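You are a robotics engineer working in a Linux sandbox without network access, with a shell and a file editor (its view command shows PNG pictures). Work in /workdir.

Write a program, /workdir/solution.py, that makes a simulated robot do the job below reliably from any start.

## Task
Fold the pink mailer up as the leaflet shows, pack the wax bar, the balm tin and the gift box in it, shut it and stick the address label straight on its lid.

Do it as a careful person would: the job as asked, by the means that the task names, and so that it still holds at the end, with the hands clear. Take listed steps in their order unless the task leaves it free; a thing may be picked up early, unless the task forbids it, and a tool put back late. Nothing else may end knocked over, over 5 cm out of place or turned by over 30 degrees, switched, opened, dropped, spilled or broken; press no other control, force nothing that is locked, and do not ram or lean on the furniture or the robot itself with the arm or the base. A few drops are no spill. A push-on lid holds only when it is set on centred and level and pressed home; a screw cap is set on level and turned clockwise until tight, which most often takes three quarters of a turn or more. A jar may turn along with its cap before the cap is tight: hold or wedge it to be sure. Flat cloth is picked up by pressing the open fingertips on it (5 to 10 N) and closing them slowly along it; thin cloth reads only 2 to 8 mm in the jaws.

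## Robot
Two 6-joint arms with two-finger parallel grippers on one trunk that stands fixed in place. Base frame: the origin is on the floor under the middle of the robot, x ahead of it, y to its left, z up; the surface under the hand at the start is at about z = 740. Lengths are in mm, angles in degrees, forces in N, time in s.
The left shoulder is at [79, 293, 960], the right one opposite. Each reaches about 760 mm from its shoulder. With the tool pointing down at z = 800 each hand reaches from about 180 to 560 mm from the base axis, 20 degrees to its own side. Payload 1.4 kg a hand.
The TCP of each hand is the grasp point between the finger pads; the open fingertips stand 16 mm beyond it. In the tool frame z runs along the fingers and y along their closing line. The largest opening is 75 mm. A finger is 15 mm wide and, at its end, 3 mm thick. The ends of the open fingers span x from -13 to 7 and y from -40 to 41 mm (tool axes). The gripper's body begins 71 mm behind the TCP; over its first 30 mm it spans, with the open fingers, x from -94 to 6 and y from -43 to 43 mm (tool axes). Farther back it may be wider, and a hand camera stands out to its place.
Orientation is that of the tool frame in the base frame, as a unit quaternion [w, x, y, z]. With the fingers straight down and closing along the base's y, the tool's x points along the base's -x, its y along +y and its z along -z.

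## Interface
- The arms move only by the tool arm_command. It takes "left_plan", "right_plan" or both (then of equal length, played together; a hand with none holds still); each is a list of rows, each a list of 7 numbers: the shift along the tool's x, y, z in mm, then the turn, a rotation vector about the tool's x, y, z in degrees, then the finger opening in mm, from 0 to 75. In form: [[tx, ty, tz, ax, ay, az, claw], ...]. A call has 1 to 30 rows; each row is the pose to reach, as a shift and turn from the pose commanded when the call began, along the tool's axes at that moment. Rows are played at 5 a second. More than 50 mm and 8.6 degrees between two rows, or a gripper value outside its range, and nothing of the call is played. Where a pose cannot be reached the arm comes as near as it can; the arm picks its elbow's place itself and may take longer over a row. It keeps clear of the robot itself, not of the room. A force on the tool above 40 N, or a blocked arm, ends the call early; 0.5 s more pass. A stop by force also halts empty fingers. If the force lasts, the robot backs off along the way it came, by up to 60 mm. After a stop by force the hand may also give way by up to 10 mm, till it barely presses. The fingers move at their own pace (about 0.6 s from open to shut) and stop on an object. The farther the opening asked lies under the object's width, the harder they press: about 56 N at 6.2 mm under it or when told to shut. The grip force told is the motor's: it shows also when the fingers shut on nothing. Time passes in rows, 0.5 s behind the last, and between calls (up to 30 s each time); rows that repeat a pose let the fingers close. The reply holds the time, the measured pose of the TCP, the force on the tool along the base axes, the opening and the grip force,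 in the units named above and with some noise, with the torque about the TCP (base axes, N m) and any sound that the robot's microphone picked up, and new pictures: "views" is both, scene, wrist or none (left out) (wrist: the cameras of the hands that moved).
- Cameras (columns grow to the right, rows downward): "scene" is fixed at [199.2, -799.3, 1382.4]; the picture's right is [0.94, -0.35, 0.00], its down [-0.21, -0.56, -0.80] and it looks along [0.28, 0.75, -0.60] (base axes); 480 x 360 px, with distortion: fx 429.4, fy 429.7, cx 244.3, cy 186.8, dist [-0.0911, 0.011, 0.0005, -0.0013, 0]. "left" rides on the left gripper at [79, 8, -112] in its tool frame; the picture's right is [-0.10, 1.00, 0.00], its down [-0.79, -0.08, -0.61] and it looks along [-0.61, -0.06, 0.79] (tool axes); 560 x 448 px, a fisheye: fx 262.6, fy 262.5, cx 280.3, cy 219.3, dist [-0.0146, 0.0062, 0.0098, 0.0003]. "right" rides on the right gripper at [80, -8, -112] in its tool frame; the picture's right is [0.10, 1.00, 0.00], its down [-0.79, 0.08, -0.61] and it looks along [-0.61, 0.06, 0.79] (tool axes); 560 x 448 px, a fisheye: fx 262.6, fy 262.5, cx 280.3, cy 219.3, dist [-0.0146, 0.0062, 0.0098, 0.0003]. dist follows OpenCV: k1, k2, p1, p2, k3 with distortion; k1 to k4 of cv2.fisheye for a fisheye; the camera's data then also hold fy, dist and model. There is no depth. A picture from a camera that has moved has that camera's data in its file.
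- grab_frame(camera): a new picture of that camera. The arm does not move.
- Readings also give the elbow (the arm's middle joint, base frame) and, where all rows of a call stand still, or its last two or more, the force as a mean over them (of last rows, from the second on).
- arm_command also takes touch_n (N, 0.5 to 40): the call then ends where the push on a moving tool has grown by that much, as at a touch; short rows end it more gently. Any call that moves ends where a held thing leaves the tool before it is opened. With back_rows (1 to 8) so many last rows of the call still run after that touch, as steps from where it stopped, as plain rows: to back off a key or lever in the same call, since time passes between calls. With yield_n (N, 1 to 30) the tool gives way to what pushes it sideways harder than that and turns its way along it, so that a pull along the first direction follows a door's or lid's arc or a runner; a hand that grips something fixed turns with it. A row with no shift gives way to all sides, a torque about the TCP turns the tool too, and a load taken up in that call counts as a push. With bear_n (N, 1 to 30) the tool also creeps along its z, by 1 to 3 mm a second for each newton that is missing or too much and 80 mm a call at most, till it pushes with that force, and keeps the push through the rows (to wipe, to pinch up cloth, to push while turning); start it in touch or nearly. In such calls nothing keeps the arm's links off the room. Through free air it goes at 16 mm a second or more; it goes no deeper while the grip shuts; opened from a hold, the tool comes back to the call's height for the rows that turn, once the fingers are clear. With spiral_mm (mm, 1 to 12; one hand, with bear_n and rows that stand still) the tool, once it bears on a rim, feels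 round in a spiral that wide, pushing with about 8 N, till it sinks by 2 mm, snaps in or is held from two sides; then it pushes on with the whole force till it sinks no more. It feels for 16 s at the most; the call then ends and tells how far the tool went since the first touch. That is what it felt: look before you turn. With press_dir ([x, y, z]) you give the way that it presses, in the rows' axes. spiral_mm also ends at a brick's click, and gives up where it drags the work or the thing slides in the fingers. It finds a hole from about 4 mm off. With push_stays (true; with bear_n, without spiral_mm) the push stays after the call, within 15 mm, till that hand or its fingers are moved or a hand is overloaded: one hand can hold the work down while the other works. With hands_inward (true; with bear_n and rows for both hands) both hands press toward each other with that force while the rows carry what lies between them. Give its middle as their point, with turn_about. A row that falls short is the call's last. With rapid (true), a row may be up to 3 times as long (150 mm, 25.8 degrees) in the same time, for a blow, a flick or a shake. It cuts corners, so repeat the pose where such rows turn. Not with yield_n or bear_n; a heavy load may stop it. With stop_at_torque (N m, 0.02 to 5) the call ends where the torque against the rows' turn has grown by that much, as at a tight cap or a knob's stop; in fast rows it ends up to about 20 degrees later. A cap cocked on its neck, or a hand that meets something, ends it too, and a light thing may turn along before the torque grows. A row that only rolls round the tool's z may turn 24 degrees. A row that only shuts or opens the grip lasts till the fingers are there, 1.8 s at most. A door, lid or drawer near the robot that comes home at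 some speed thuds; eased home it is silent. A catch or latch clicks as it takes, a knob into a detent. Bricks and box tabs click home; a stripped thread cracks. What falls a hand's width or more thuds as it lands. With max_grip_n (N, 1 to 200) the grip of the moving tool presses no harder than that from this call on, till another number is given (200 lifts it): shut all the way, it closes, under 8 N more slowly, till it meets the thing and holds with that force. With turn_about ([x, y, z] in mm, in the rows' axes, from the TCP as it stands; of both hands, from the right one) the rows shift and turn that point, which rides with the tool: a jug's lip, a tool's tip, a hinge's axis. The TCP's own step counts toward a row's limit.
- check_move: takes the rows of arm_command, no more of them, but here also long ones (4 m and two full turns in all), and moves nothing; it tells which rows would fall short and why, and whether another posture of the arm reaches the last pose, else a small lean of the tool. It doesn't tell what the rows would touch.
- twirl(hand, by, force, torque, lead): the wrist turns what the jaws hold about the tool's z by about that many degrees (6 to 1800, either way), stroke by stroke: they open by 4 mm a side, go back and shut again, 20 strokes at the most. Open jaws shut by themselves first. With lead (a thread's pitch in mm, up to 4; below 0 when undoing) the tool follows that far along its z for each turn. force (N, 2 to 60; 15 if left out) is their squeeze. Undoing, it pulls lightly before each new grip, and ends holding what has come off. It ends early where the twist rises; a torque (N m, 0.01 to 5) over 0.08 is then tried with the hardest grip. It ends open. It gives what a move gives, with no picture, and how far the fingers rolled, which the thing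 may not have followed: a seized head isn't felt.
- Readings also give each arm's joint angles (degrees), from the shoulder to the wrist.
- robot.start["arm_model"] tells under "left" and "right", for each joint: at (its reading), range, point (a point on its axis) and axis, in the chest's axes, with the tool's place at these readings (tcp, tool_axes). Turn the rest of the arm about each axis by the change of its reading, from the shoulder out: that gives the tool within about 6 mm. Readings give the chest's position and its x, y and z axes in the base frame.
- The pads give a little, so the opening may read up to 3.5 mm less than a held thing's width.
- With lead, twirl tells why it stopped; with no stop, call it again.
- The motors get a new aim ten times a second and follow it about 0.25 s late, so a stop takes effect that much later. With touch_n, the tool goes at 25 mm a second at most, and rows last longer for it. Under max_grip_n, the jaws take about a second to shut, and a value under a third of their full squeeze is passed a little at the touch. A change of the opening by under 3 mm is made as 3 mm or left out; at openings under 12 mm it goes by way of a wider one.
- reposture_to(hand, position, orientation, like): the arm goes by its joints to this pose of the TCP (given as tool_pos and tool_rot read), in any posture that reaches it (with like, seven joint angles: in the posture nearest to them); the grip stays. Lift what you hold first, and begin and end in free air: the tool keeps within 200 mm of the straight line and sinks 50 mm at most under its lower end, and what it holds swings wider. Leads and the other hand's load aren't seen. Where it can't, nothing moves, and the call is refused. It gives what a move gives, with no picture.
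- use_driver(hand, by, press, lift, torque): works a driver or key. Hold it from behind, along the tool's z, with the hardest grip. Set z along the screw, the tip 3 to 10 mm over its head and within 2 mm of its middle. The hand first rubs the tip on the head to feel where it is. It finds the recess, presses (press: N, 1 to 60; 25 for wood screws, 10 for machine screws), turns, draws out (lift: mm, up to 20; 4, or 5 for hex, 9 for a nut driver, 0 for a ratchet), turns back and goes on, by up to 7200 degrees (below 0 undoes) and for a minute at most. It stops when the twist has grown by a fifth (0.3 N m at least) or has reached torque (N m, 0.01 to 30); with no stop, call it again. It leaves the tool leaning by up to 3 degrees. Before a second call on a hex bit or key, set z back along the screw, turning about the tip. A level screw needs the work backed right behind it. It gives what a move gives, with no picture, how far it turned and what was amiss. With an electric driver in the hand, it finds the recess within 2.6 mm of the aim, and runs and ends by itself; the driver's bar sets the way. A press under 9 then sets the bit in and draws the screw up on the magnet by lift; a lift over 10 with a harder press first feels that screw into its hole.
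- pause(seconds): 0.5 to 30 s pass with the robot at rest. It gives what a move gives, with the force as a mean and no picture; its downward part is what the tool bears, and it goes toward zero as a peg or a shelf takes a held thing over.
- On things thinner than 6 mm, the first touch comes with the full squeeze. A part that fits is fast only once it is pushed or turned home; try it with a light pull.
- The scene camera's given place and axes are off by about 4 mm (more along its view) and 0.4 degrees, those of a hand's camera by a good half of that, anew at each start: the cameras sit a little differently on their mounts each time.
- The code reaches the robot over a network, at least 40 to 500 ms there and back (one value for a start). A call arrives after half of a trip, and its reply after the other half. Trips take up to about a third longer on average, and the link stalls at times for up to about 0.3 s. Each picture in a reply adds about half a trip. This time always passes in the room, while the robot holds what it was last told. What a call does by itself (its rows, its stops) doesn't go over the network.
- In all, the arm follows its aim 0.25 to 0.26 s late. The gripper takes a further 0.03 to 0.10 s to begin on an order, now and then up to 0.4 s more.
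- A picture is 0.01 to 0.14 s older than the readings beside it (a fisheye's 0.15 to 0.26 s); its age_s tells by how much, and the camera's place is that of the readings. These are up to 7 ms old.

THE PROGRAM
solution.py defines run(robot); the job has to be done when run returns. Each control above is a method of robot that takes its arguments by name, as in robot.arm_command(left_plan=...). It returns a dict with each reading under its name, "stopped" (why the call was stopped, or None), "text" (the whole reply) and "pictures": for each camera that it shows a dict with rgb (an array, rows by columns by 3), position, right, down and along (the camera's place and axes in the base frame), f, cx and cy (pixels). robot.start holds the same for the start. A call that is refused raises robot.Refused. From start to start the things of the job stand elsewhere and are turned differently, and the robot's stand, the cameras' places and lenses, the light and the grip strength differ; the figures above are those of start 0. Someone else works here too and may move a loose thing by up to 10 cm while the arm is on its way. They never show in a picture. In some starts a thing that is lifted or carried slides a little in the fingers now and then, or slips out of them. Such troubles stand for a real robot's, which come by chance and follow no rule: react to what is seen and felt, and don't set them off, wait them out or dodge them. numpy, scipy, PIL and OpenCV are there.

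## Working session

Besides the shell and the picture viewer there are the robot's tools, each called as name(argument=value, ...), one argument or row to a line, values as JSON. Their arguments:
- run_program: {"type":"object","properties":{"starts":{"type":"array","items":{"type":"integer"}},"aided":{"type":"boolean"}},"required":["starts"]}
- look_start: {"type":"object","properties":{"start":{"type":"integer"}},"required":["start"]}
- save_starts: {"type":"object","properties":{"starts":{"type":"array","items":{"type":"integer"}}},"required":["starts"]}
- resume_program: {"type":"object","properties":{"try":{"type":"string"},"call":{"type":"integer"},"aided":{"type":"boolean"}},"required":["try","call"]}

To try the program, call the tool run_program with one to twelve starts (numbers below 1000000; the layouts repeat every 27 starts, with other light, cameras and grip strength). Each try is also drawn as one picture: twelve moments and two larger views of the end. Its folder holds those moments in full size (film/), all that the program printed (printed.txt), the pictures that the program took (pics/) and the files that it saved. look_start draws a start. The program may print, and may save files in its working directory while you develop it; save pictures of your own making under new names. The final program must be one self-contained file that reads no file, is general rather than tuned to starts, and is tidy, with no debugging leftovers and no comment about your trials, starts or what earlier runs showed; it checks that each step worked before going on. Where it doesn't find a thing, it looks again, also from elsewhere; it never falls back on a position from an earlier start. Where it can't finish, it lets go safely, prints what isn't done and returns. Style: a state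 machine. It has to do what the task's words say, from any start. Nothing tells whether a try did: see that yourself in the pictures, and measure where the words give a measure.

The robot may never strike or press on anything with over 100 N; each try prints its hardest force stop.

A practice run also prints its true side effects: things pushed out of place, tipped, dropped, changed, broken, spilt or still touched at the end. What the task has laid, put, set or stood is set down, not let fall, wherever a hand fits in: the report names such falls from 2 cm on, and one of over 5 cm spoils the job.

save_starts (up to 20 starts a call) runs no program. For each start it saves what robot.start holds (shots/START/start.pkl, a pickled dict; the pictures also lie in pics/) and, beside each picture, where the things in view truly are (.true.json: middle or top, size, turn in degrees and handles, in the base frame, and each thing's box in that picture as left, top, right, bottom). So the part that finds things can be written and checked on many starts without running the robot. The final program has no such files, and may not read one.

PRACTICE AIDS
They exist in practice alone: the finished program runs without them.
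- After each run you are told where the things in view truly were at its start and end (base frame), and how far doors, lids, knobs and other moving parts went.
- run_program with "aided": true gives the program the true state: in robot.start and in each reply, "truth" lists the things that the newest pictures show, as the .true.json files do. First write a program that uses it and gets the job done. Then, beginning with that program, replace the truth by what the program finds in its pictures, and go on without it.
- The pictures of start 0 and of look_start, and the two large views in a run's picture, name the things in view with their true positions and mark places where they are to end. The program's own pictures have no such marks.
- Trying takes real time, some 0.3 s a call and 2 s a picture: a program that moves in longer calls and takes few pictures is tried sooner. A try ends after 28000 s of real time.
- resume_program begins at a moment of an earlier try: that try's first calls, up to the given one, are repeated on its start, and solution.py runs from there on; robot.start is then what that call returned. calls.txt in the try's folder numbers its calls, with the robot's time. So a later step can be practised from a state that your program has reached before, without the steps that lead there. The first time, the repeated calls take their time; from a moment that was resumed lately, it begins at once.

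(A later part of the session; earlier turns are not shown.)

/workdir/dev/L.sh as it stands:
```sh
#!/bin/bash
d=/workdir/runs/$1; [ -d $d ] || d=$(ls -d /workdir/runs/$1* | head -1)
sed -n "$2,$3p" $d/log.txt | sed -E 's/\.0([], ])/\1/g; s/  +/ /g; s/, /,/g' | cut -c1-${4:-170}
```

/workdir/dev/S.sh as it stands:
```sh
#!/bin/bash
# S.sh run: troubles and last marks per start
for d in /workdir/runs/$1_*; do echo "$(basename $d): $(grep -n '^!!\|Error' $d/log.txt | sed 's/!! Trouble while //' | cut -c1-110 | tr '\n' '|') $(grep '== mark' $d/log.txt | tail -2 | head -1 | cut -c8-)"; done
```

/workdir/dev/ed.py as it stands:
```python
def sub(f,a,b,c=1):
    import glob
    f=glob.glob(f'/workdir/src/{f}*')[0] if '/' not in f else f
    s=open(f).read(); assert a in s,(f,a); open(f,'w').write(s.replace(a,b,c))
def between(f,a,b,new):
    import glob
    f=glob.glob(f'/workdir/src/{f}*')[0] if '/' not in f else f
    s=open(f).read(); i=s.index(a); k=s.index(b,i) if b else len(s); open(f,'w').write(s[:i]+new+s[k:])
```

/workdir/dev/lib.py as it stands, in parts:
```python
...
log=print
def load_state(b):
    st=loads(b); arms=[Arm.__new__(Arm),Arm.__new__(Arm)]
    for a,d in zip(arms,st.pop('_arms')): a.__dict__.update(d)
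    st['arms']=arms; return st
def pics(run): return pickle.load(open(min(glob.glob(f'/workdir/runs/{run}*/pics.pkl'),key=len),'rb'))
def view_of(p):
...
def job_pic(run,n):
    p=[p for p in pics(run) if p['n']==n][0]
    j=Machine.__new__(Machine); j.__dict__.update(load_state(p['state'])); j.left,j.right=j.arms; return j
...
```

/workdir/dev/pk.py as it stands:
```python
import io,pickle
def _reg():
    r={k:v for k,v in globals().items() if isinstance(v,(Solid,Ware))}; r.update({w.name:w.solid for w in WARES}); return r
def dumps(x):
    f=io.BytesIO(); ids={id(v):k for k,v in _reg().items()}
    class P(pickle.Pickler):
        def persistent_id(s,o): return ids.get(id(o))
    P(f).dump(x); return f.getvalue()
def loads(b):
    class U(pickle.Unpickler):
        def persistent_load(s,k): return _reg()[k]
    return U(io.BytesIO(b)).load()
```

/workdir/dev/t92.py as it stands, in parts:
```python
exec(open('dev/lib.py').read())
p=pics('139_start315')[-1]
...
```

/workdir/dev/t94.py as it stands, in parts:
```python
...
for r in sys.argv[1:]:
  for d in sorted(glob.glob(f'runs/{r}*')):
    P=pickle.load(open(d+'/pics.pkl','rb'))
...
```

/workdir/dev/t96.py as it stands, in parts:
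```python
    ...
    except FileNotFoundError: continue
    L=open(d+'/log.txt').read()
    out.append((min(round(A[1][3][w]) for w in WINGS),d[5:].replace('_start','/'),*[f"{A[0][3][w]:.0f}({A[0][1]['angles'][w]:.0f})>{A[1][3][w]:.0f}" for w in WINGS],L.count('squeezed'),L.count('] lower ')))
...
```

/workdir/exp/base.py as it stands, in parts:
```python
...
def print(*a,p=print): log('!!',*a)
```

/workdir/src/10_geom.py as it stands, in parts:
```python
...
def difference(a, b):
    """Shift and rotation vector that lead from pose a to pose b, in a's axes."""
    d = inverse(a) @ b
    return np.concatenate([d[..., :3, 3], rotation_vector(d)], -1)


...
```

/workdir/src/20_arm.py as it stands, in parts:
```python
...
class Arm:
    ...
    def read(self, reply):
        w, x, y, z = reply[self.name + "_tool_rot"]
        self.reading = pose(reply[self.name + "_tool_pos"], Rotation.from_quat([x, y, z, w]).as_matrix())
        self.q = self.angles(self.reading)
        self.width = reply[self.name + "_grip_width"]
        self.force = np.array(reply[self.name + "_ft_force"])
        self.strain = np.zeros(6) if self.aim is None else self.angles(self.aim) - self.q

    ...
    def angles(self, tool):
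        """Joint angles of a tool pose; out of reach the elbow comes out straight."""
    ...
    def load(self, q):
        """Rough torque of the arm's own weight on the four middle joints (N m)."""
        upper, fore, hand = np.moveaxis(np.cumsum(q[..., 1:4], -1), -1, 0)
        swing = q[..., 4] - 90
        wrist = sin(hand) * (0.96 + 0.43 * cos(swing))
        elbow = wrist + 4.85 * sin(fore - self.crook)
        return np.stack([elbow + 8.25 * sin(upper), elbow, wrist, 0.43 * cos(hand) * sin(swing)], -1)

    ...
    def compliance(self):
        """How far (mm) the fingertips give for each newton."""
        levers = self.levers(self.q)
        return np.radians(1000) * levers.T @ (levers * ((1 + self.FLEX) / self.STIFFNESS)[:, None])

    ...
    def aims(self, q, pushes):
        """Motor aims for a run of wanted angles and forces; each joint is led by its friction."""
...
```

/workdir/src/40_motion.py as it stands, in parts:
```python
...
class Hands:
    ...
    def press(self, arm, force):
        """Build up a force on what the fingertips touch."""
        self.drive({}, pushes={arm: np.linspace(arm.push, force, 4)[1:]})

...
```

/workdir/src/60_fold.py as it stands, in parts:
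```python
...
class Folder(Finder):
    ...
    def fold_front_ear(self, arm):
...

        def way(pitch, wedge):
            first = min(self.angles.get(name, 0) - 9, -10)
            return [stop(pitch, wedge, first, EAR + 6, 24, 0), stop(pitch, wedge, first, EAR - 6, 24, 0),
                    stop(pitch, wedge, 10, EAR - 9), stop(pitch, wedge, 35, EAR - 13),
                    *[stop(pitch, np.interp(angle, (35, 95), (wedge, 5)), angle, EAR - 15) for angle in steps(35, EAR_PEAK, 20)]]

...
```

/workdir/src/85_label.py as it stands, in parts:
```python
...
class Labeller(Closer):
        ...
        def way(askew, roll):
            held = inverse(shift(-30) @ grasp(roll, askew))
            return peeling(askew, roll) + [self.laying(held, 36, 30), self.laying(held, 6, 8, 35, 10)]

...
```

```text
truly, at the start (base frame, mm): pink mailer middle [418.0, 46.0, 741.0], turned -76.0 degrees; wax bar middle [534.0, 371.0, 753.0], turned -95.0 degrees; pink mailer inside top [421.0, 47.0, 743.0], turned -76.0 degrees; balm tin middle [446.0, 373.0, 753.0], turned -84.0 degrees; gift box middle [622.0, 368.0, 753.0], turned -88.0 degrees; address label middle [515.0, -244.0, 815.0], turned -120.0 degrees; label feeder middle [548.0, -263.0, 777.0], turned -120.0 degrees; pink mailer right inner wall middle [464.0, -146.0, 741.0], turned to 0.0 degrees (shut 90.0, open 0.0); pink mailer right front ear middle [359.0, -87.0, 741.0], turned to -0.0 degrees (shut 90.0, open 0.0); pink mailer right wall top middle [456.0, -112.0, 741.0], turned to 0.0 degrees (shut 90.0, open 0.0); orange t-shirt middle [661.0, -469.0, 770.0], its own corners (two of the hem, then the upper outer ends) [[673.0, -501.0, 749.0], [679.0, -475.0, 741.0], [748.0, -411.0, 741.0], [562.0,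 -496.0, 742.0]], the middle of its top edge [645.0, -426.0, 742.0], 22% lying open; pink mailer right outer wall middle [447.0, -77.0, 741.0], turned to -0.0 degrees (shut 90.0, open 0.0); order tray middle [534.0, 371.0, 744.0], turned -92.0 degrees; pink mailer left inner wall middle [371.0, 237.0, 741.0], turned to 0.0 degrees (shut 90.0, open 0.0)
truly, at the end (base frame, mm): address label middle [420.0, 3.0, 806.0], turned -93.0 degrees; pink mailer right wall top middle [415.0, -63.0, 807.0], turned to 89.9 degrees (shut 90.0, open 0.0); pink mailer left wall top middle [421.0, 118.0, 806.0], turned to 90.7 degrees (shut 90.0, open 0.0); pink mailer right lid wing middle [417.0, -55.0, 780.0], turned to 89.2 degrees (shut 90.0, open 0.0); pink mailer right outer wall middle [415.0, -66.0, 774.0], turned to 89.6 degrees (shut 90.0, open 0.0); pink mailer left lid wing middle [422.0, 110.0, 780.0], turned to 89.1 degrees (shut 90.0, open 0.0); pink mailer left outer wall middle [421.0, 121.0, 774.0], turned to 89.6 degrees (shut 90.0, open 0.0); pink mailer right inner wall middle [415.0, -59.0, 775.0], turned to 89.5 degrees (shut 90.0, open 0.0); pink mailer left inner wall middle [421.0, 114.0, 774.0], turned to 88.7 degrees (shut 90.0, open 0.0); pink mailer lid middle [419.0, 28.0, 804.0], turned to 91.3 degrees (shut 90.0, open 0.0); pink mailer front wall middle [361.0, 29.0, 774.0], turned to 89.3 degrees (shut 90.0, open 0.0); label feeder middle [548.0, -263.0, 777.0], turned -120.0 degrees; order tray middle [534.0, 371.0, 744.0], turned -92.0 degrees
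truly, parts that move: pink mailer right inner wall turns from 90 (shut) to 0 (open) degrees: 0 at the start, 0 to 98.9 on the way, 89.5 at the end; pink mailer right front ear turns from 90 (shut) to 0 (open) degrees: -0 at the start, -27.9 to 140.4 on the way, 89.5 at the end; pink mailer right wall top turns from 90 (shut) to 0 (open) degrees: 0 at the start, 0 to 98.4 on the way, 89.9 at the end; pink mailer right outer wall turns from 90 (shut) to 0 (open) degrees: -0 at the start, -0 to 95.4 on the way, 89.6 at the end; pink mailer left inner wall turns from 90 (shut) to 0 (open) degrees: 0 at the start, 0 to 110.4 on the way, 88.7 at the end; pink mailer front wall turns from 90 (shut) to 0 (open) degrees: 0 at the start, 0 to 147 on the way, 89.3 at the end; pink mailer right back ear turns from 90 (shut) to 0 (open) degrees: 0 at the start, 0 to 143.9 on the way, 89.5 at the end; pink mailer left front ear turns from 90 (shut) to 0 (open) degrees: -0 at the start, -27.9 to 144.9 on the way, 89.5 at the end

start 343: the program ran to its end; ended at 1277 s after 581 calls; force stops 0; side effects: none; picture: runs/140_start343/film.png
truly, at the start (base frame, mm): pink mailer middle [387.0, 24.0, 741.0], turned -104.0 degrees; wax bar middle [463.0, 353.0, 753.0], turned -96.0 degrees; pink mailer inside top [391.0, 23.0, 743.0], turned -104.0 degrees; balm tin middle [376.0, 357.0, 753.0], turned -85.0 degrees; gift box middle [551.0, 349.0, 753.0], turned -89.0 degrees; address label middle [465.0, -332.0, 815.0], turned -106.0 degrees; pink mailer right front ear middle [274.0, -67.0, 741.0], turned to -0.0 degrees (shut 90.0, open 0.0); pink mailer right outer wall middle [357.0, -98.0, 741.0], turned to -0.0 degrees (shut 90.0, open 0.0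); pink mailer right wall top middle [348.0, -133.0, 741.0], turned to 0.0 degrees (shut 90.0, open 0.0); pink mailer front wall middle [300.0, 45.0, 741.0], turned to 0.0 degrees (shut 90.0, open 0.0); pink mailer right inner wall middle [340.0, -168.0, 741.0], turned to 0.0 degrees (shut 90.0, open 0.0); pink mailer right back ear middle [445.0, -108.0, 741.0], turned to 0.0 degrees (shut 90.0, open 0.0); pink mailer back wall middle [473.0, 3.0, 741.0], turned to -0.0 degrees (shut 90.0, open 0.0); pink mailer left front ear middle [329.0, 156.0, 741.0], turned to -0.0 degrees (shut 90.0, open 0.0); pink mailer left outer wall middle [416.0, 146.0, 741.0], turned to -0.0 degrees (shut 90.0, open 0.0); pink mailer right lid wing middle [533.0, -121.0, 741.0], turned to 0.0 degrees (shut 90.0, open 0.0)
truly, at the end (base frame, mm): address label middle [433.0, -19.0, 806.0], turned -93.0 degrees; pink mailer left wall top middle [434.0, 90.0, 807.0], turned to 90.1 degrees (shut 90.0, open 0.0); pink mailer right wall top middle [427.0, -91.0, 807.0], turned to 90.1 degrees (shut 90.0, open 0.0); pink mailer left lid wing middle [435.0, 82.0, 780.0], turned to 89.5 degrees (shut 90.0, open 0.0); pink mailer left outer wall middle [434.0, 93.0, 774.0], turned to 89.6 degrees (shut 90.0, open 0.0); pink mailer right lid wing middle [428.0, -83.0, 780.0], turned to 89.1 degrees (shut 90.0, open 0.0); pink mailer right outer wall middle [427.0, -94.0, 774.0], turned to 89.6 degrees (shut 90.0, open 0.0); pink mailer left inner wall middle [434.0, 86.0, 775.0], turned to 89.2 degrees (shut 90.0, open 0.0); pink mailer right inner wall middle [427.0, -87.0, 775.0], turned to 89.3 degrees (shut 90.0, open 0.0); pink mailer lid middle [431.0, -1.0, 804.0], turned to 91.4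 degrees (shut 90.0, open 0.0); pink mailer front wall middle [374.0, 2.0, 774.0], turned to 89.3 degrees (shut 90.0, open 0.0); label feeder middle [502.0, -343.0, 777.0], turned -106.0 degrees; order tray middle [463.0, 353.0, 744.0], turned -93.0 degrees; orange t-shirt middle [611.0, -519.0, 770.0], its own corners (two of the hem, then the upper outer ends) [[623.0, -551.0, 749.0], [629.0, -525.0, 741.0], [698.0, -461.0, 741.0], [512.0, -546.0, 742.0]], the middle of its top edge [595.0, -476.0, 742.0], 22% lying open
truly, parts that move: pink mailer right front ear turns from 90 (shut) to 0 (open) degrees: -0 at the start, -25.5 to 144.1 on the way, 89.5 at the end; pink mailer right outer wall turns from 90 (shut) to 0 (open) degrees: -0 at the start, -0 to 95.5 on the way, 89.6 at the end; pink mailer right wall top turns from 90 (shut) to 0 (open) degrees: 0 at the start, 0 to 98.9 on the way, 90.1 at the end; pink mailer front wall turns from 90 (shut) to 0 (open) degrees: 0 at the start, 0 to 145.7 on the way, 89.3 at the end; pink mailer right inner wall turns from 90 (shut) to 0 (open) degrees: 0 at the start, 0 to 108.7 on the way, 89.3 at the end; pink mailer right back ear turns from 90 (shut) to 0 (open) degrees: 0 at the start, 0 to 146.4 on the way, 89.5 at the end; pink mailer back wall turns from 90 (shut) to 0 (open) degrees: -0 at the start, -0 to 91.2 on the way, 91 at the end; pink mailer left front ear turns from 90 (shut) to 0 (open) degrees: -0 at the start, -25.5 to 150.2 on the way, 89.5 at the end

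start 345: the program ran to its end; ended at 1426 s after 552 calls; force stops 1, the hardest at 44 N; side effects: none; picture: runs/140_start345/film.png
truly, at the start (base frame, mm): pink mailer middle [406.0, -129.0, 741.0], turned -68.0 degrees; wax bar middle [484.0, 183.0, 753.0], turned -118.0 degrees; pink mailer inside top [410.0, -127.0, 743.0], turned -68.0 degrees; balm tin middle [405.0, 221.0, 753.0], turned -107.0 degrees; gift box middle [563.0, 145.0, 753.0], turned -111.0 degrees; address label middle [448.0, -442.0, 815.0], turned -113.0 degrees; pink mailer front wall middle [324.0, -162.0, 741.0], turned to 0.0 degrees (shut 90.0, open 0.0); pink mailer right front ear middle [369.0, -268.0, 741.0], turned to -0.0 degrees (shut 90.0, open 0.0); pink mailer right outer wall middle [454.0, -245.0, 741.0], turned to -0.0 degrees (shut 90.0, open 0.0); pink mailer right wall top middle [468.0, -278.0, 741.0], turned to 0.0 degrees (shut 90.0, open 0.0); pink mailer left front ear middle [281.0, -56.0, 741.0], turned to -0.0 degrees (shut 90.0, open 0.0); pink mailer right inner wall middle [481.0, -311.0, 741.0], turned to 0.0 degrees (shut 90.0, open 0.0); pink mailer back wall middle [488.0, -95.0, 741.0], turned to -0.0 degrees (shut 90.0, open 0.0); pink mailer right back ear middle [531.0, -201.0, 741.0], turned to 0.0 degrees (shut 90.0, open 0.0); pink mailer left outer wall middle [358.0, -12.0, 741.0], turned to -0.0 degrees (shut 90.0, open 0.0); pink mailer left wall top middle [344.0, 21.0, 741.0], turned to 0.0 degrees (shut 90.0, open 0.0)
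truly, at the end (base frame, mm): address label middle [422.0, -50.0, 806.0], turned -92.0 degrees; pink mailer left wall top middle [419.0, 65.0, 806.0], turned to 91.5 degrees (shut 90.0, open 0.0); pink mailer right wall top middle [415.0, -116.0, 807.0], turned to 89.4 degrees (shut 90.0, open 0.0); pink mailer left lid wing middle [420.0, 57.0, 780.0], turned to 89.1 degrees (shut 90.0, open 0.0); pink mailer left outer wall middle [420.0, 68.0, 774.0], turned to 89.6 degrees (shut 90.0, open 0.0); pink mailer right outer wall middle [415.0, -119.0, 774.0], turned to 89.6 degrees (shut 90.0, open 0.0); pink mailer right lid wing middle [416.0, -108.0, 780.0], turned to 89.1 degrees (shut 90.0, open 0.0); pink mailer left inner wall middle [419.0, 61.0, 774.0], turned to 87.9 degrees (shut 90.0, open 0.0); pink mailer right inner wall middle [415.0, -112.0, 775.0], turned to 90.0 degrees (shut 90.0, open 0.0); pink mailer lid middle [418.0, -26.0, 804.0], turned to 91.3 degrees (shut 90.0, open 0.0); order tray middle [484.0, 183.0, 744.0], turned -115.0 degrees; pink mailer front wall middle [360.0, -24.0, 774.0], turned to 89.3 degrees (shut 90.0, open 0.0); label feeder middle [483.0, -457.0, 777.0], turned -113.0 degrees; mailer leaflet middle [820.0, -158.0, 873.0], turned -78.0 degrees
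truly, parts that move: pink mailer front wall turns from 90 (shut) to 0 (open) degrees: 0 at the start, 0 to 148.4 on the way, 89.3 at the end; pink mailer right front ear turns from 90 (shut) to 0 (open) degrees: -0 at the start, -33.2 to 145.2 on the way, 89.5 at the end; pink mailer right outer wall turns from 90 (shut) to 0 (open) degrees: -0 at the start, -0 to 95.1 on the way, 89.6 at the end; pink mailer right wall top turns from 90 (shut) to 0 (open) degrees: 0 at the start, 0 to 98.5 on the way, 89.4 at the end; pink mailer left front ear turns from 90 (shut) to 0 (open) degrees: -0 at the start, -33.2 to 150.2 on the way, 89.5 at the end; pink mailer right inner wall turns from 90 (shut) to 0 (open) degrees: 0 at the start, 0 to 109.7 on the way, 90 at the end; pink mailer back wall turns from 90 (shut) to 0 (open) degrees: -0 at the start, -0 to 91.2 on the way, 91.1 at the end; pink mailer right back ear turns from 90 (shut) to 0 (open) degrees: 0 at the start, 0 to 143.7 on the way, 89.5 at the end

start 346: the program ran to its end; ended at 1362 s after 582 calls; force stops 0; side effects: none; picture: runs/140_start346/film.png
truly, at the start (base frame, mm): pink mailer middle [362.0, -144.0, 741.0], turned -53.0 degrees; wax bar middle [478.0, 206.0, 753.0], turned -105.0 degrees; pink mailer inside top [365.0, -142.0, 743.0], turned -53.0 degrees; balm tin middle [392.0, 224.0, 753.0], turned -94.0 degrees; gift box middle [564.0, 188.0, 753.0], turned -98.0 degrees; address label middle [474.0, -445.0, 815.0], turned -118.0 degrees; pink mailer front wall middle [291.0, -198.0, 741.0], turned to 0.0 degrees (shut 90.0, open 0.0); pink mailer right front ear middle [362.0, -289.0, 741.0], turned to -0.0 degrees (shut 90.0, open 0.0); pink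 mailer right outer wall middle [438.0, -244.0, 741.0], turned to -0.0 degrees (shut 90.0, open 0.0); pink mailer right wall top middle [460.0, -273.0, 741.0], turned to 0.0 degrees (shut 90.0, open 0.0); pink mailer back wall middle [433.0, -90.0, 741.0], turned to -0.0 degrees (shut 90.0, open 0.0); pink mailer left front ear middle [222.0, -106.0, 741.0], turned to -0.0 degrees (shut 90.0, open 0.0); pink mailer right back ear middle [501.0, -182.0, 741.0], turned to 0.0 degrees (shut 90.0, open 0.0); pink mailer left outer wall middle [285.0, -44.0, 741.0], turned to -0.0 degrees (shut 90.0, open 0.0); pink mailer right inner wall middle [481.0, -301.0, 741.0], turned to 0.0 degrees (shut 90.0, open 0.0); pink mailer left wall top middle [264.0, -15.0, 741.0], turned to -0.0 degrees (shut 90.0, open 0.0)
truly, at the end (base frame, mm): address label middle [431.0, -34.0, 806.0], turned -89.0 degrees; pink mailer left wall top middle [425.0, 77.0, 807.0], turned to 88.5 degrees (shut 90.0, open 0.0); pink mailer right wall top middle [431.0, -103.0, 806.0], turned to 90.5 degrees (shut 90.0, open 0.0); pink mailer left lid wing middle [426.0, 69.0, 780.0], turned to 89.1 degrees (shut 90.0, open 0.0); pink mailer left outer wall middle [425.0, 80.0, 774.0], turned to 89.6 degrees (shut 90.0, open 0.0); pink mailer right lid wing middle [432.0, -95.0, 780.0], turned to 89.1 degrees (shut 90.0, open 0.0); pink mailer right outer wall middle [431.0, -107.0, 774.0], turned to 89.6 degrees (shut 90.0, open 0.0); pink mailer left inner wall middle [425.0, 73.0, 775.0], turned to 90.9 degrees (shut 90.0, open 0.0); pink mailer right inner wall middle [431.0, -99.0, 774.0], turned to 88.9 degrees (shut 90.0, open 0.0); pink mailer lid middle [428.0, -13.0, 804.0], turned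 to 91.3 degrees (shut 90.0, open 0.0); order tray middle [478.0, 206.0, 744.0], turned -102.0 degrees; pink mailer front wall middle [371.0, -15.0, 774.0], turned to 89.3 degrees (shut 90.0, open 0.0); label feeder middle [508.0, -462.0, 777.0], turned -118.0 degrees; mailer leaflet middle [821.0, -151.0, 873.0], turned -97.0 degrees
truly, parts that move: pink mailer front wall turns from 90 (shut) to 0 (open) degrees: 0 at the start, 0 to 146.9 on the way, 89.3 at the end; pink mailer right front ear turns from 90 (shut) to 0 (open) degrees: -0 at the start, -27.9 to 144.4 on the way, 89.5 at the end; pink mailer right outer wall turns from 90 (shut) to 0 (open) degrees: -0 at the start, -0 to 96.1 on the way, 89.6 at the end; pink mailer right wall top turns from 90 (shut) to 0 (open) degrees: 0 at the start, 0 to 99.2 on the way, 90.5 at the end; pink mailer back wall turns from 90 (shut) to 0 (open) degrees: -0 at the start, -0.1 to 91.2 on the way, 91.1 at the end; pink mailer left front ear turns from 90 (shut) to 0 (open) degrees: -0 at the start, -27.9 to 159.1 on the way, 89.5 at the end; pink mailer right back ear turns from 90 (shut) to 0 (open) degrees: 0 at the start, 0 to 145.4 on the way, 89.5 at the end; pink mailer left outer wall turns from 90 (shut) to 0 (open) degrees: -0 at the start, -0 to 95.4 on the way, 89.6 at the end

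start 348: the program ran to its end; ended at 1364 s after 561 calls; force stops 0; side effects: none; picture: runs/140_start348/film.png
truly, at the start (base frame, mm): pink mailer middle [388.0, -10.0, 741.0], turned -97.0 degrees; wax bar middle [474.0, 311.0, 753.0], turned -97.0 degrees; pink mailer inside top [392.0, -11.0, 743.0], turned -97.0 degrees; balm tin middle [386.0, 317.0, 753.0], turned -86.0 degrees; gift box middle [561.0, 306.0, 753.0], turned -90.0 degrees; address label middle [449.0, -345.0, 815.0], turned -88.0 degrees; label feeder middle [487.0, -344.0, 777.0], turned -88.0 degrees; pink mailer left inner wall middle [411.0, 185.0, 741.0], turned to 0.0 degrees (shut 90.0, open 0.0); pink mailer left wall top middle [407.0, 150.0, 741.0], turned to 0.0 degrees (shut 90.0, open 0.0); pink mailer left front ear middle [314.0, 114.0, 741.0], turned to -0.0 degrees (shut 90.0, open 0.0); pink mailer left outer wall middle [403.0, 115.0, 741.0], turned to -0.0 degrees (shut 90.0, open 0.0); order tray middle [474.0, 311.0, 744.0], turned -94.0 degrees; pink mailer left back ear middle [488.0, 94.0, 741.0], turned to 0.0 degrees (shut 90.0, open 0.0); orange t-shirt middle [611.0, -569.0, 770.0], its own corners (two of the hem, then the upper outer ends) [[623.0, -601.0, 749.0], [629.0, -575.0, 741.0], [698.0, -511.0, 741.0], [512.0, -596.0, 742.0]], the middle of its top edge [595.0, -526.0, 742.0], 22% lying open; pink mailer right inner wall middle [365.0, -206.0, 741.0], turned to 0.0 degrees (shut 90.0, open 0.0); pink mailer front wall middle [300.0, 0.0, 741.0], turned to 0.0 degrees (shut 90.0, open 0.0)
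truly, at the end (base frame, mm): address label middle [424.0, -34.0, 806.0], turned -90.0 degrees; pink mailer left wall top middle [422.0, 80.0, 807.0], turned to 88.5 degrees (shut 90.0, open 0.0); pink mailer right wall top middle [423.0, -101.0, 807.0], turned to 89.3 degrees (shut 90.0, open 0.0); pink mailer left lid wing middle [424.0, 72.0, 780.0], turned to 89.9 degrees (shut 90.0, open 0.0); pink mailer left outer wall middle [422.0, 83.0, 774.0], turned to 89.6 degrees (shut 90.0, open 0.0); pink mailer left inner wall middle [422.0, 76.0, 775.0], turned to 90.9 degrees (shut 90.0, open 0.0); pink mailer right lid wing middle [424.0, -93.0, 780.0], turned to 89.5 degrees (shut 90.0, open 0.0); pink mailer right outer wall middle [423.0, -104.0, 774.0], turned to 89.6 degrees (shut 90.0, open 0.0); pink mailer right inner wall middle [423.0, -97.0, 775.0], turned to 90.0 degrees (shut 90.0, open 0.0); pink mailer lid middle [423.0, -10.0, 804.0], turned to 91.4 degrees (shut 90.0, open 0.0); pink mailer front wall middle [366.0, -11.0, 774.0], turned to 89.3 degrees (shut 90.0, open 0.0); label feeder middle [487.0, -344.0, 777.0], turned -88.0 degrees; order tray middle [474.0, 311.0, 744.0], turned -94.0 degrees
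truly, parts that move: pink mailer left inner wall turns from 90 (shut) to 0 (open) degrees: 0 at the start, 0 to 107.7 on the way, 90.9 at the end; pink mailer left wall top turns from 90 (shut) to 0 (open) degrees: 0 at the start, 0 to 98.7 on the way, 88.5 at the end; pink mailer left front ear turns from 90 (shut) to 0 (open) degrees: -0 at the start, -27.9 to 153.4 on the way, 89.5 at the end; pink mailer left outer wall turns from 90 (shut) to 0 (open) degrees: -0 at the start, -0 to 94.9 on the way, 89.6 at the end; pink mailer left back ear turns from 90 (shut) to 0 (open) degrees: 0 at the start, 0 to 142 on the way, 89.5 at the end; pink mailer right inner wall turns from 90 (shut) to 0 (open) degrees: 0 at the start, 0 to 110.1 on the way, 90 at the end; pink mailer front wall turns from 90 (shut) to 0 (open) degrees: 0 at the start, 0 to 146.8 on the way, 89.3 at the end; pink mailer right front ear turns from 90 (shut) to 0 (open) degrees: -0 at the start, -27.9 to 142.7 on the way, 89.5 at the end

start 349: the program ran to its end; ended at 1253 s after 532 calls; force stops 0; side effects: none; picture: runs/140_start349/film.png
truly, at the start (base frame, mm): pink mailer middle [416.0, -2.0, 741.0], turned -96.0 degrees; wax bar middle [455.0, 336.0, 753.0], turned -116.0 degrees; pink mailer inside top [420.0, -3.0, 743.0], turned -96.0 degrees; balm tin middle [374.0, 371.0, 753.0], turned -105.0 degrees; gift box middle [536.0, 301.0, 753.0], turned -109.0 degrees; address label middle [476.0, -334.0, 815.0], turned -92.0 degrees; pink mailer left front ear middle [342.0, 122.0, 741.0], turned to -0.0 degrees (shut 90.0, open 0.0); pink mailer left inner wall middle [438.0, 194.0, 741.0], turned to 0.0 degrees (shut 90.0, open 0.0); label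 feeder middle [514.0, -335.0, 777.0], turned -92.0 degrees; pink mailer left wall top middle [434.0, 159.0, 741.0], turned to 0.0 degrees (shut 90.0, open 0.0); order tray middle [455.0, 336.0, 744.0], turned -113.0 degrees; pink mailer left outer wall middle [430.0, 123.0, 741.0], turned to -0.0 degrees (shut 90.0, open 0.0); pink mailer right inner wall middle [394.0, -198.0, 741.0], turned to 0.0 degrees (shut 90.0, open 0.0); pink mailer right wall top middle [398.0, -163.0, 741.0], turned to 0.0 degrees (shut 90.0, open 0.0); pink mailer front wall middle [328.0, 8.0, 741.0], turned to 0.0 degrees (shut 90.0, open 0.0); pink mailer left back ear middle [516.0, 102.0, 741.0], turned to 0.0 degrees (shut 90.0, open 0.0)
truly, at the end (base frame, mm): address label middle [426.0, -32.0, 806.0], turned -91.0 degrees; pink mailer left wall top middle [430.0, 82.0, 806.0], turned to 90.4 degrees (shut 90.0, open 0.0); pink mailer right wall top middle [426.0, -98.0, 807.0], turned to 89.3 degrees (shut 90.0, open 0.0); pink mailer left lid wing middle [431.0, 74.0, 780.0], turned to 89.1 degrees (shut 90.0, open 0.0); pink mailer left outer wall middle [430.0, 85.0, 774.0], turned to 89.6 degrees (shut 90.0, open 0.0); pink mailer right lid wing middle [427.0, -91.0, 780.0], turned to 89.1 degrees (shut 90.0, open 0.0); pink mailer right outer wall middle [426.0, -102.0, 774.0], turned to 89.6 degrees (shut 90.0, open 0.0); pink mailer left inner wall middle [429.0, 78.0, 774.0], turned to 88.9 degrees (shut 90.0, open 0.0); pink mailer right inner wall middle [426.0, -95.0, 775.0], turned to 90.0 degrees (shut 90.0, open 0.0); pink mailer lid middle [428.0, -8.0, 804.0], turned to 91.3 degrees (shut 90.0, open 0.0); pink mailer front wall middle [371.0, -7.0, 774.0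], turned to 89.3 degrees (shut 90.0, open 0.0); label feeder middle [514.0, -335.0, 777.0], turned -92.0 degrees; order tray middle [455.0, 336.0, 744.0], turned -113.0 degrees; orange t-shirt middle [611.0, -519.0, 770.0], its own corners (two of the hem, then the upper outer ends) [[623.0, -551.0, 749.0], [629.0, -525.0, 741.0], [698.0, -461.0, 741.0], [512.0, -546.0, 742.0]], the middle of its top edge [595.0, -476.0, 742.0], 22% lying open
truly, parts that move: pink mailer left front ear turns from 90 (shut) to 0 (open) degrees: -0 at the start, -27.9 to 153.9 on the way, 89.5 at the end; pink mailer left inner wall turns from 90 (shut) to 0 (open) degrees: 0 at the start, 0 to 106.1 on the way, 88.9 at the end; pink mailer left wall top turns from 90 (shut) to 0 (open) degrees: 0 at the start, 0 to 98.2 on the way, 90.4 at the end; pink mailer left outer wall turns from 90 (shut) to 0 (open) degrees: -0 at the start, -0 to 95.9 on the way, 89.6 at the end; pink mailer right inner wall turns from 90 (shut) to 0 (open) degrees: 0 at the start, 0 to 110.8 on the way, 90 at the end; pink mailer right wall top turns from 90 (shut) to 0 (open) degrees: 0 at the start, 0 to 97.9 on the way, 89.3 at the end; pink mailer front wall turns from 90 (shut) to 0 (open) degrees: 0 at the start, 0 to 146.9 on the way, 89.3 at the end; pink mailer left back ear turns from 90 (shut) to 0 (open) degrees: 0 at the start, 0 to 141.9 on the way, 89.5 at the end
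```

```bash
cd /workdir && dev/S.sh 140
```

```text
140_start324:   None 564 t 1348.4
140_start325:   None 530 t 1315.8
140_start326:   None 552 t 1360.5
140_start328: 16:raising the front wall: the arm was stopped: stopped in row 3 (left hand): the arm was blocked (hand on som|26:raising the front wall: the arm was stopped: stopped in row 3 (left hand): the arm was blocked (hand on som|36:raising the front wall: the arm was stopped: stopped in row 3 (left hand): the arm was blocked (hand on som|46:raising the front wall: the arm was stopped: stopped in row 3 (left hand): the arm was blocked (hand on som|47:!! Not done: raising the front wall, and the steps after it.|  None 142 t 253.2
140_start329:   None 575 t 1410.7
140_start331: 132:packing: the balm tin has been moved.|  None 547 t 1433.9
140_start341:   None 548 t 1360.4
140_start343:   None 581 t 1276.9
140_start345: 131:packing: the arm was stopped: stopped in row 6 (left hand): the held thing left the tool; the commanded po|  None 552 t 1424.3
140_start346:   None 582 t 1361.1
140_start348: 49:folding the left ears: the left front ear stands at 41 degrees.|  None 561 t 1362.9
140_start349: 138:packing: the balm tin has been moved.|  None 532 t 1252.4
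```

```bash
cd /workdir; dev/L.sh 140_start328 8 28 260; echo; dev/L.sh 133_start274 8 24 220; echo; dev/L.sh 140_start348 42 52 200
```

```text
 at label (33,-302,75) 0 1.0
== mark placing_the_blank 50 t 86.1
[54] seen (452,-148,4) [-0.2 0.3 0. ] sh0.99 
 place [ 460. -130. 0. 13. 14.]
== mark raising_the_front_wall 54 t 94.6
[59] seen (452,-147,3) [-0.2 1.3 -0.1] sh0.99 
 ! 63 stopped in row 3 (left hand): the arm was blocked (hand on something outside); the commanded pose is now the measured one

!! Trouble while raising the front wall: the arm was stopped: stopped in row 3 (left hand): the arm was blocked (hand on something outside); the commanded pose is now the measured one.
[72] seen (451,-146,3) [ 0.5 1.7 -0.2] sh1.00 
== mark raising_the_front_wall+ 72 t 125.7
== mark placing_the_blank+ 74 t 132.1
[77] seen (451,-147,4) [0.3 0.2 0. ] sh1.00 
 place [ 460. -130. 0. 12. 14.]
== mark raising_the_front_wall++ 77 t 136.4
[82] seen (452,-147,3) [ 0.8 1. -0.1] sh1.00 
 ! 86 stopped in row 3 (left hand): the arm was blocked (hand on something outside); the commanded pose is now the measured one

!! Trouble while raising the front wall: the arm was stopped: stopped in row 3 (left hand): the arm was blocked (hand on something outside); the commanded pose is now the measured one.
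[95] seen (451,-145,3) [ 0.7 1.6 -0.3] sh1.00 
== mark raising_the_front_wall+++ 95 t 167.6

 at label (34,-302,75) 0 1.0
== mark placing_the_blank 50 t 91.4
[54] seen (452,-148,4) [0.6 1.5 0. ] sh0.99 
 place [ 460. -138. 0. 13. 14.]
== mark raising_the_front_wall 54 t 100.2
[59] seen (452,-146,4) [ 0.4 3.4 -0.1] sh0.97 
 ! 63 stopped in row 3 (left hand): the arm was blocked (hand on something outside); the commanded pose is now the measured one

!! Trouble while raising the front wall: the arm was stopped: stopped in row 3 (left hand): the arm was blocked (hand on something outside); the commanded pose is now the measured one.
[72] seen (451,-146,4) [ 1.1 2.2 -0. ] sh1.00 
== mark raising_the_front_wall+ 72 t 133.8
== mark placing_the_blank+ 74 t 140.8
[77] seen (451,-147,4) [0.8 1. 0. ] sh0.99 
 place [ 460. -138. 0. 13. 14.]
== mark raising_the_front_wall++ 77 t 145.1
[82] seen (451,-147,4) [ 0.8 1.8 -0.1] sh0.99 
[87] ('toe',1.4,3.1,2.0) [451,-150,741] 4 0 | l (46,29,1) (-5,-5,-7) F(6,-2,24) w60 r (-95,-57,5) (-3,-2,0) F(-9,-1,-1) w62

 place [410. -10. 0. 18. 18.]
 pin (35,90,35) []
[135] seen (414,-3,1) [-0.5 -1.7 0.1] sh0.99 
 fold_front_ear (40,40) [(11,'finger -1','front',1)]
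[137] swept front=90.2 LFE=67 RBE=74 | l (-34,126,46) (0,72,6) F(0,15,10) w22 r (46,-32,1) (-5,2,-6) F(1,0,27) w60
[144] seen (413,-7,3) [-0.2 -0.7 0.1] sh0.99 front=87/87 LFE=41/40

!! Trouble while folding the left ears: the left front ear stands at 41 degrees.
[146] seen (413,-7,3) [ 0.4 -0.9 0.4] sh0.99 
== mark folding_the_left_ears+ 146 t 330.8
 place [410. -10. 0. 18. 18.]
```

```bash
cd /workdir && grep -n "def aims" -B22 -A32 src/20_arm.py; grep -n "STIFF\|def compliance" src/20_arm.py
```

```text
177-        return np.clip(self.strain / self.friction(self.q), -1, 1)
178-
179-    @property
180-    def tool(self):
181-        """Where the tool truly is."""
182-        loaded = self.strain - self.slack * self.friction(self.q)
183-        return self.true_pose(self.q - self.FLEX * loaded, self.slack)
184-
185-    @property
186-    def goal(self):
187-        """Where the tool was last meant to be."""
188-        return self.true_pose(self.wanted)
189-
190-    @property
191-    def true_mount(self):
192-        return pose(self.errors[15:18]) @ self.mount @ pose(axes=rotation(self.errors[18:]))
193-
194-    def rest_at(self, tool):
195-        """Aim at a pose with no lead and no force."""
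196-        self.wanted, self.sense, self.push = self.motor_angles(tool), np.zeros(6), np.zeros(3)
197-        self.aim = self.chain(self.wanted)[0]
198-
199:    def aims(self, q, pushes):
200-        """Motor aims for a run of wanted angles and forces; each joint is led by its friction."""
201-        q, pushes = np.vstack([self.wanted, q]), np.vstack([self.push, pushes])
202-        loaded = q + np.einsum("nji,ni->nj", self.levers(q), pushes) * (1 + self.FLEX) / self.STIFFNESS
203-        senses = []
204-        for change in np.diff(loaded, axis=0):
205-            self.sense = np.clip(self.sense + change / 0.1, -1, 1)
206-            senses.append(self.sense)
207-        self.wanted, self.push = q[-1], pushes[-1]
208-        lead = self.friction(q[1:]) * (self.drag * senses + self.sag) + self.PLAY * senses
209-        return self.chain(loaded[1:] + lead)[0]
23:    STIFFNESS = np.radians([80, 80, 80, 10, 10, 10])         # N m for each degree
143:    def compliance(self):
146:        return np.radians(1000) * levers.T @ (levers * ((1 + self.FLEX) / self.STIFFNESS)[:, None])
202:        loaded = q + np.einsum("nji,ni->nj", self.levers(q), pushes) * (1 + self.FLEX) / self.STIFFNESS
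```

```bash
cd /workdir && cat > dev/t97.py <<'E'
exec(open('dev/lib.py').read())
out=[]
for r in sys.argv[1:]:
  for d in sorted(glob.glob(f'runs/{r}*')):
    P=pickle.load(open(d+'/pics.pkl','rb')); L=open(d+'/log.txt').read(); last=0
    pins=re.findall(r'pin (\([^)]*\))',L); k=0
    blocked=[int(x) for x in re.findall(r'! (\d+) stopped.*blocked',L)]
    for p in P:
        if p['n']>140: break
        st=load_state(p['state']); a=st['arms'][0]
        if a.holding=='floor' and not st['angles'].get('front',0)>5 and p['n']>last+15:
            last=p['n']; row=[]
            for push in (-23*Z,-23*Z-3.5*st['box'][:3,0]):
                aim=a.aims(a.wanted[None],push[None])[0]; six=difference(a.reading,aim)
                row+=[round(np.linalg.norm(six[:3])),round(np.linalg.norm(six[3:]),1),np.abs(a.angles(aim)-a.q).max().round(1)]
            out.append((row[3],d[5:].replace('_start','/'),p['n'],pins[k].replace(' ',''),*row,'BLOCKED'*any(0<b-p['n']<8 for b in blocked))); k+=1
for o in sorted(out)[-16:]: print(*o[1:])
E
python3 dev/t97.py 133 138 140; grep -h "blocked" runs/1[234]*/log.txt | grep "^ *!" | cut -c1-120 | sed 's/! [0-9]* //' | sort | uniq -c | sort -rn | head
```

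```text
      6 !! Trouble while raising the front wall: the arm was stopped: stopped in row 3 (left hand): the arm was blocked (hand on
      4   stopped in row 3 (left hand): the arm was blocked (hand on something outside); the commanded pose is now the meas
      2 !! Trouble while folding the left ears: the arm was stopped: stopped in row 3 (left hand): the arm was blocked; the comm
      2   stopped in row 3 (left hand): the arm was blocked; the commanded pose is now the measured one
      2   stopped in row 3 (left hand): the arm was blocked (hand on something outside); the commanded pose is now the mea
      1 !! Trouble while raising the back wall: the arm was stopped: stopped in row 25 (left hand): the arm was blocked; the com
      1 !! Trouble while folding the left ears: the arm was stopped: stopped in row 22 (left hand): the arm was blocked; the com
      1   stopped in row 25 (left hand): the arm was blocked; the commanded pose is now the measured one
      1   stopped in row 22 (left hand): the arm was blocked; the commanded pose is now the measured one
      1   stopped (left hand): the arm was blocked (arm near the robot's body); the commanded pose is now the measured oneTraceback (most recent call last):
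  File "/workdir/dev/t97.py", line 16, in <module>
    out.append((row[3],d[5:].replace('_start','/'),p['n'],pins[k].replace(' ',''),*row,'BLOCKED'*any(0<b-p['n']<8 for b in blocked))); k+=1
                                                          ~~~~^^^
IndexError: list index out of range
```

```bash
cd /workdir && sed -i "s/pins\[k\].replace(' ','')/(pins[k:]+[''])[0].replace(' ','')/" dev/t97.py && python3 dev/t97.py 133 138 140
```

```text
133/281 82 (35,90,25) 178 32.0 15.5 197 36.5 19.3 
133/281 58 (35,90,35) 182 32.5 15.6 199 36.8 19.4 
140/346 88 (35,90,35) 182 31.3 13.7 199 35.9 17.7 
133/270 75 (35,90,35) 182 31.7 13.9 200 36.3 18.1 
140/324 72 (35,90,35) 184 32.2 14.9 201 36.8 18.9 
133/275 71 (35,90,35) 190 32.6 13.6 206 37.1 17.7 
133/281 106 (35,90,8) 189 33.9 17.6 206 38.1 21.1 
140/345 72 (35,90,35) 190 32.6 15.7 206 37.4 19.4 
140/329 71 (35,90,35) 195 33.2 14.2 211 37.7 18.4 
138/303 75 (35,90,35) 198 33.2 15.6 214 38.1 19.3 
133/274 81 (35,90,15) 210 35.1 16.0 225 39.2 19.6 
140/328 81  211 35.5 16.3 226 39.6 19.9 BLOCKED
133/274 58 (35,90,35) 215 35.9 17.2 229 40.0 20.7 BLOCKED
140/328 127  214 36.2 17.5 229 40.3 21.0 BLOCKED
140/328 58  219 36.2 16.3 233 40.3 19.9 BLOCKED
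140/328 104  219 36.7 17.9 233 40.7 21.4 BLOCKED
```

```bash
cd /workdir && cat > dev/t98.py <<'E'
import glob,re,collections
R=collections.defaultdict(list)
for d in sorted(glob.glob('runs/1[234]*')):
    try: L=open(d+'/log.txt').read()
    except: continue
    for m in re.finditer(r'(?:fold_front_ear|sweep\w*) (\(\d+, \d+\)).*\n.*swept.*?([LR])FE=(\S+)',L): R[m[2],m[1]].append(int(float(m[3])))
for k in sorted(R): print(k,len(R[k]),sorted(R[k])[:4],sorted(R[k])[-3:])
E
python3 dev/t98.py; dev/L.sh 140_start348 52 55 200; dev/L.sh 140_start331 42 56 200 | grep -A2 "fold_front"
```

```text
('L', '(20, 50)') 2 [144, 150] [144, 150]
('L', '(30, 40)') 4 [148, 148, 149, 150] [148, 149, 150]
('L', '(30, 50)') 29 [134, 145, 146, 147] [151, 152, 154]
('L', '(40, 40)') 6 [67, 74, 152, 156] [156, 159, 163]
('L', '(40, 50)') 24 [119, 121, 122, 122] [148, 151, 153]
 place [410. -10. 0. 18. 18.]
 fold_front_ear (40,50) [(3,'finger 1','front',8),(5,'finger -1','front',1),(7,'knuckles','o plate',8)]
[148] swept [413,-6,741] 3 0 front=76.2 LFE=153 | l (-23,48,40) (2,-6,4) F(-1,3,2) w24 r (45,-34,0) (-6,-2,-7) F(1,-1,27) w60
[154] seen (413,-7,3) [ 0.4 -0.3 0.1] sh0.99 front=73/73 LFE=92/89
 fold_front_ear (40,40) []
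[148] swept front=92.1 LFE=163 RBE=74 | l (-27,89,52) (7,36,11) F(1,5,5) w24 r (48,-34,6) (-3,0,-1) F(1,1,26) w61
[155] seen (421,-58,0) [ 1. -0.8 0.1] sh1.00 front=69/70 LFE=103/101
```

```bash
cd /workdir && grep -h -o "fold_front_ear ([0-9, ]*)" runs/13[038]*/log.txt runs/140*/log.txt | sort | uniq -c; cat > /tmp/e.py <<'E'
exec(open('dev/ed.py').read())
sub('40','''        """Build up a force on what the fingertips touch."""
''','''        """Build up a force on what the fingertips touch; an arm whose aim lay much farther off would count as blocked."""
        force = force * min(1, 200 / np.linalg.norm(arm.compliance() @ force))
''')
E
python3 /tmp/e.py; cat > /tmp/t.py <<'E'
exec(open('dev/lib.py').read())
for r,n in (('140_start328',58),('138_start303',75),('140_start324',72),('133_start281',58)):
    j=job_pic(r,n); a=j.left
    for f in (-23*Z,-23*Z-3.5*j.box[:3,0]):
        lin=np.linalg.norm(a.compliance()@f); f=f*min(1,200/lin); six=difference(a.reading,a.aims(a.wanted[None],f[None])[0])
        print(r,round(lin),f,round(np.linalg.norm(six[:3])),round(np.linalg.norm(six[3:])))
E
python3 /tmp/t.py; grep -n "\.press(" src/*.py | wc -l; grep -n "\.press(" src/8*.py | cut -c1-120
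```

```text
      2 fold_front_ear (20, 50)
      3 fold_front_ear (30, 40)
     23 fold_front_ear (30, 50)
      8 fold_front_ear (40, 40)
      6 fold_front_ear (40, 50)
140_start328 220 [ -0.   -0.  -20.9] 144 25
140_start328 241 [ -2.9  -0.2 -19.1] 149 28
138_start303 199 [ -0.  -0. -23.] 198 33
138_start303 222 [ -3.2  -0.2 -20.8] 164 31
140_start324 185 [ -0.  -0. -23.] 184 32
140_start324 209 [ -3.3  -0.2 -22. ] 193 35
133_start281 183 [ -0.  -0. -23.] 182 32
133_start281 207 [ -3.3  -0.5 -22.2] 193 36
12
src/80_close.py:105:        self.press(arm, -9 * Z)
src/80_close.py:176:        self.press(arm, -10 * Z)
```

```bash
cd /workdir && cat > /tmp/e.py <<'E'
exec(open('dev/ed.py').read())
sub('40','min(1, 200 / np','min(1, 208 / np')
sub('60','''        def way(pitch, wedge):
            first = min(''','''        def way(pitch, wedge):
            wedge = max(wedge, pitch + 10)      # else the other finger catches on the wall
            first = min(''')
E
python3 /tmp/e.py; cat src/85_label.py; cat dev/build.py
```

```text
# ---------------------------------------------------------------- the label

LABEL_PLACE = shift(4, -22, 65.5)       # in the mailer's frame
HANGING_LABEL = block((-45, 47), (-33, 33), (-16, 2))


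class Labeller(Closer):

    def turn_mailer(self, angle):
        """Turn the shut mailer to the left, with a finger against each of two opposite corners."""
        def stop(arm, turned, spare, z):
            return self.box @ turn(Z, turned) @ hand_pose((arm.side * (HALF_DEPTH + spare), arm.side * 68, z), -arm.side * 90, 30)

        for arm in self.arms:
            self.reach(arm, stop(arm, 0, 20, 95), 0)
        rows = (0, 20, 45), (0, 7, 45), (angle, 6, 45), (angle, 20, 45), (angle, 20, 95)
        self.together({arm: [stop(arm, *row) for row in rows] for arm in self.arms}, stride=6, twist=2)
        self.box = self.box @ turn(Z, angle)

    def laying(self, held, angle, rise=0.0, back=0.0, opening=None):
        """The stop of a hand that holds the label slanting over its place, the far end down."""
        label = shift(-back, 0, rise) @ turn(Y, angle, LABEL_HALF * X) @ turn(Y, max(30 - angle, 0), -30 * X)
        return Stop(self.box @ LABEL_PLACE @ label @ inverse(held), opening, angles={"lid": 90, "front": 90, "tuck": 90})

    def take_label(self, arm, least):
        """Pinch the end that overhangs the feeder, and peel the label off."""
        def grasp(roll, askew):
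            return turn(Z, askew) @ turn(X, roll) @ hand_pose((0, 0, 0), 0, 90)

        def peeling(askew, roll):
            return [Stop(self.label @ shift(x, 0, z) @ turn(Y, 45) @ grasp(roll, askew), opening) for x, z, opening in
                    ((-75, 25, 30), (-50, 0, 30), (-26, 0, 30), (-26, 10, 30), (-26, 10, 0), (-10, 55, 0), (-10, 95, 0))]

        def way(askew, roll):
            held = inverse(shift(-30) @ grasp(roll, askew))
            return peeling(askew, roll) + [self.laying(held, 36, 30), self.laying(held, 6, 8, 35, 10)]

        del self.things["label"]
        askew, roll = self.roomiest(arm, way, (0, -10, 10, -20, 20), (-90, 90), least=least)
        self.reach(arm, peeling(askew, roll)[0].tool, 30)
        if not self.locate_label(self.sight(arm), self.label):
            raise Trouble("the label has been moved")
        del self.things["label"]
        stops = peeling(askew, roll)
        self.move(arm, *stops[1:4], stride=5)
        self.note('under')
        self.grip(arm, 0, max_grip_n=25)
        self.note('gripped')
        self.move(arm, *stops[5:], stride=3)
        arm.held = {"label": (HANGING_LABEL, inverse(shift(-30) @ grasp(roll, askew)))}

    def on_label(self, arm, x, y, z, force=0.0):
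        return Stop(self.box @ LABEL_PLACE @ hand_pose((x, y, z), -arm.side * 90, 35, 0, HEEL), None, -force * Z, {"lid": 90})

    def overhead(self, arm):
        """A hand's pose for looking down on the lid."""
        return self.reachable(arm, self.hand((60, -arm.side * 25, 175), -arm.side * 90))

    def lay_label(self, arm):
        """Lay the label down, and hold it with the other hand while the finger slips out from under it."""
        helper, held = self.other(arm), arm.held["label"][1]
        self.inspect(helper)
        self.reach(arm, self.laying(held, 36, 30).tool)
        self.reach(helper, self.overhead(helper), 75)
        expected = arm.tool @ held @ turn(Y, 6, -15 * X)
        at, share = fit_outline([self.sight(helper)], paper, LABEL_CORNERS, expected, (8, 8, 1, 1, 3, 8))
        self.located(None, at, difference(expected, at), share)
        if share < 0.3:
            raise Slipped("the label is not in the hand")
        slid = difference(expected, at)[[0, 1, 5]]
        held = held @ on_table(*slid * (0.3 + 0.7 * ramp(np.abs(slid), 3, 8)), 0)       # less may be the camera's error
        self.move(arm, *[self.laying(held, angle) for angle in (36, 30, 22, 14, 6)], stride=3)
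        self.note('laid')
        arm.held = {}
        self.reach(helper, self.on_label(helper, 25, 0, 30).tool, 0)
        self.move(helper, *[self.on_label(helper, 25, 0, 0, force) for force in (0, 3, 6, 9)], stride=5)
        self.move(arm, self.laying(held, 6, 3, 0, 10))
        self.move(arm, self.laying(held, 6, 8, 35), self.laying(held, 30, 20, 55), stride=4)
        self.note('out')
        self.reach(arm, self.lookout(arm))

    def smooth_label(self, arm):
        if arm.opening > 0:
            self.reach(arm, self.on_label(arm, 25, 0, 30).tool, 0)
        for y, x in itertools.product((0, 18, -18), (28, -2, -32)):
            self.move(arm, Stop(arm.goal), shift(z=12) @ arm.goal, self.on_label(arm, x, y, 12),
                      *[self.on_label(arm, x, y, 0, force) for force in (0, 3, 6, 9, 9)], stride=6)
        self.unpin(arm, rise=60)

    def label_on_lid(self):
        """The label's offset from its place on the lid, or None where it is not seen there."""
        def paler(view):
            white = view.rgb[..., 1] / (view.rgb[..., 0] + 10)
            card = np.median(sample(white, view.project(bare)), 0).min()
            return filled(ramp(white, card + 0.03, card + 0.13), 7)

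        place = self.box @ LABEL_PLACE
        bare = apply(place, np.array([[(x, y, 0) for y in (-46, 46)] for x in range(-36, 37, 12)]))
        for viewpoint in (self.overhead, self.lookout):
            self.reach(self.left, viewpoint(self.left), 75)
            at, share = fit_outline([self.sight(self.left)], paler, LABEL_CORNERS, place, (15, 15, 1, 0, 0, 15))
            self.located(None, at, difference(place, at), share)
            if share > 0.3:
                return difference(place, at)
        return None
#!/usr/bin/env python3
# build.py experiment.py [run mark]
import sys,glob,base64,zlib,pickle,io
src=''.join(open(f).read() for f in sorted(glob.glob('/workdir/src/*.py')))
res=None
if len(sys.argv)>2:
    if sys.argv[3].isdigit():
        sys.path.insert(0,'/workdir/dev'); import lib
        p=[p for p in pickle.load(open(glob.glob(f'/workdir/runs/{sys.argv[2]}*/pics.pkl')[0],'rb')) if p['n']==int(sys.argv[3])][0]
        b=lib.dumps((p['n'],lib.loads(p['state']),p['truth'],p['ang']))
    else: b=open(min(glob.glob(f'/workdir/runs/{sys.argv[2]}*/state_{sys.argv[3]}.pkl'),key=len),'rb').read()
    res=base64.b64encode(zlib.compress(b)).decode(); U=type('U',(pickle.Unpickler,),dict(persistent_load=lambda s,k:k)); print('resume at call',U(io.BytesIO(b)).load()[0])
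open('/workdir/solution.py','w').write(src+''.join(open('/workdir/'+f).read() for f in ('dev/pk.py','dev/devlib.py','exp/base.py'))+f'RESUME={res!r}\n'+open(sys.argv[1]).read())
compile(open('/workdir/solution.py').read(),'solution.py','exec')
```

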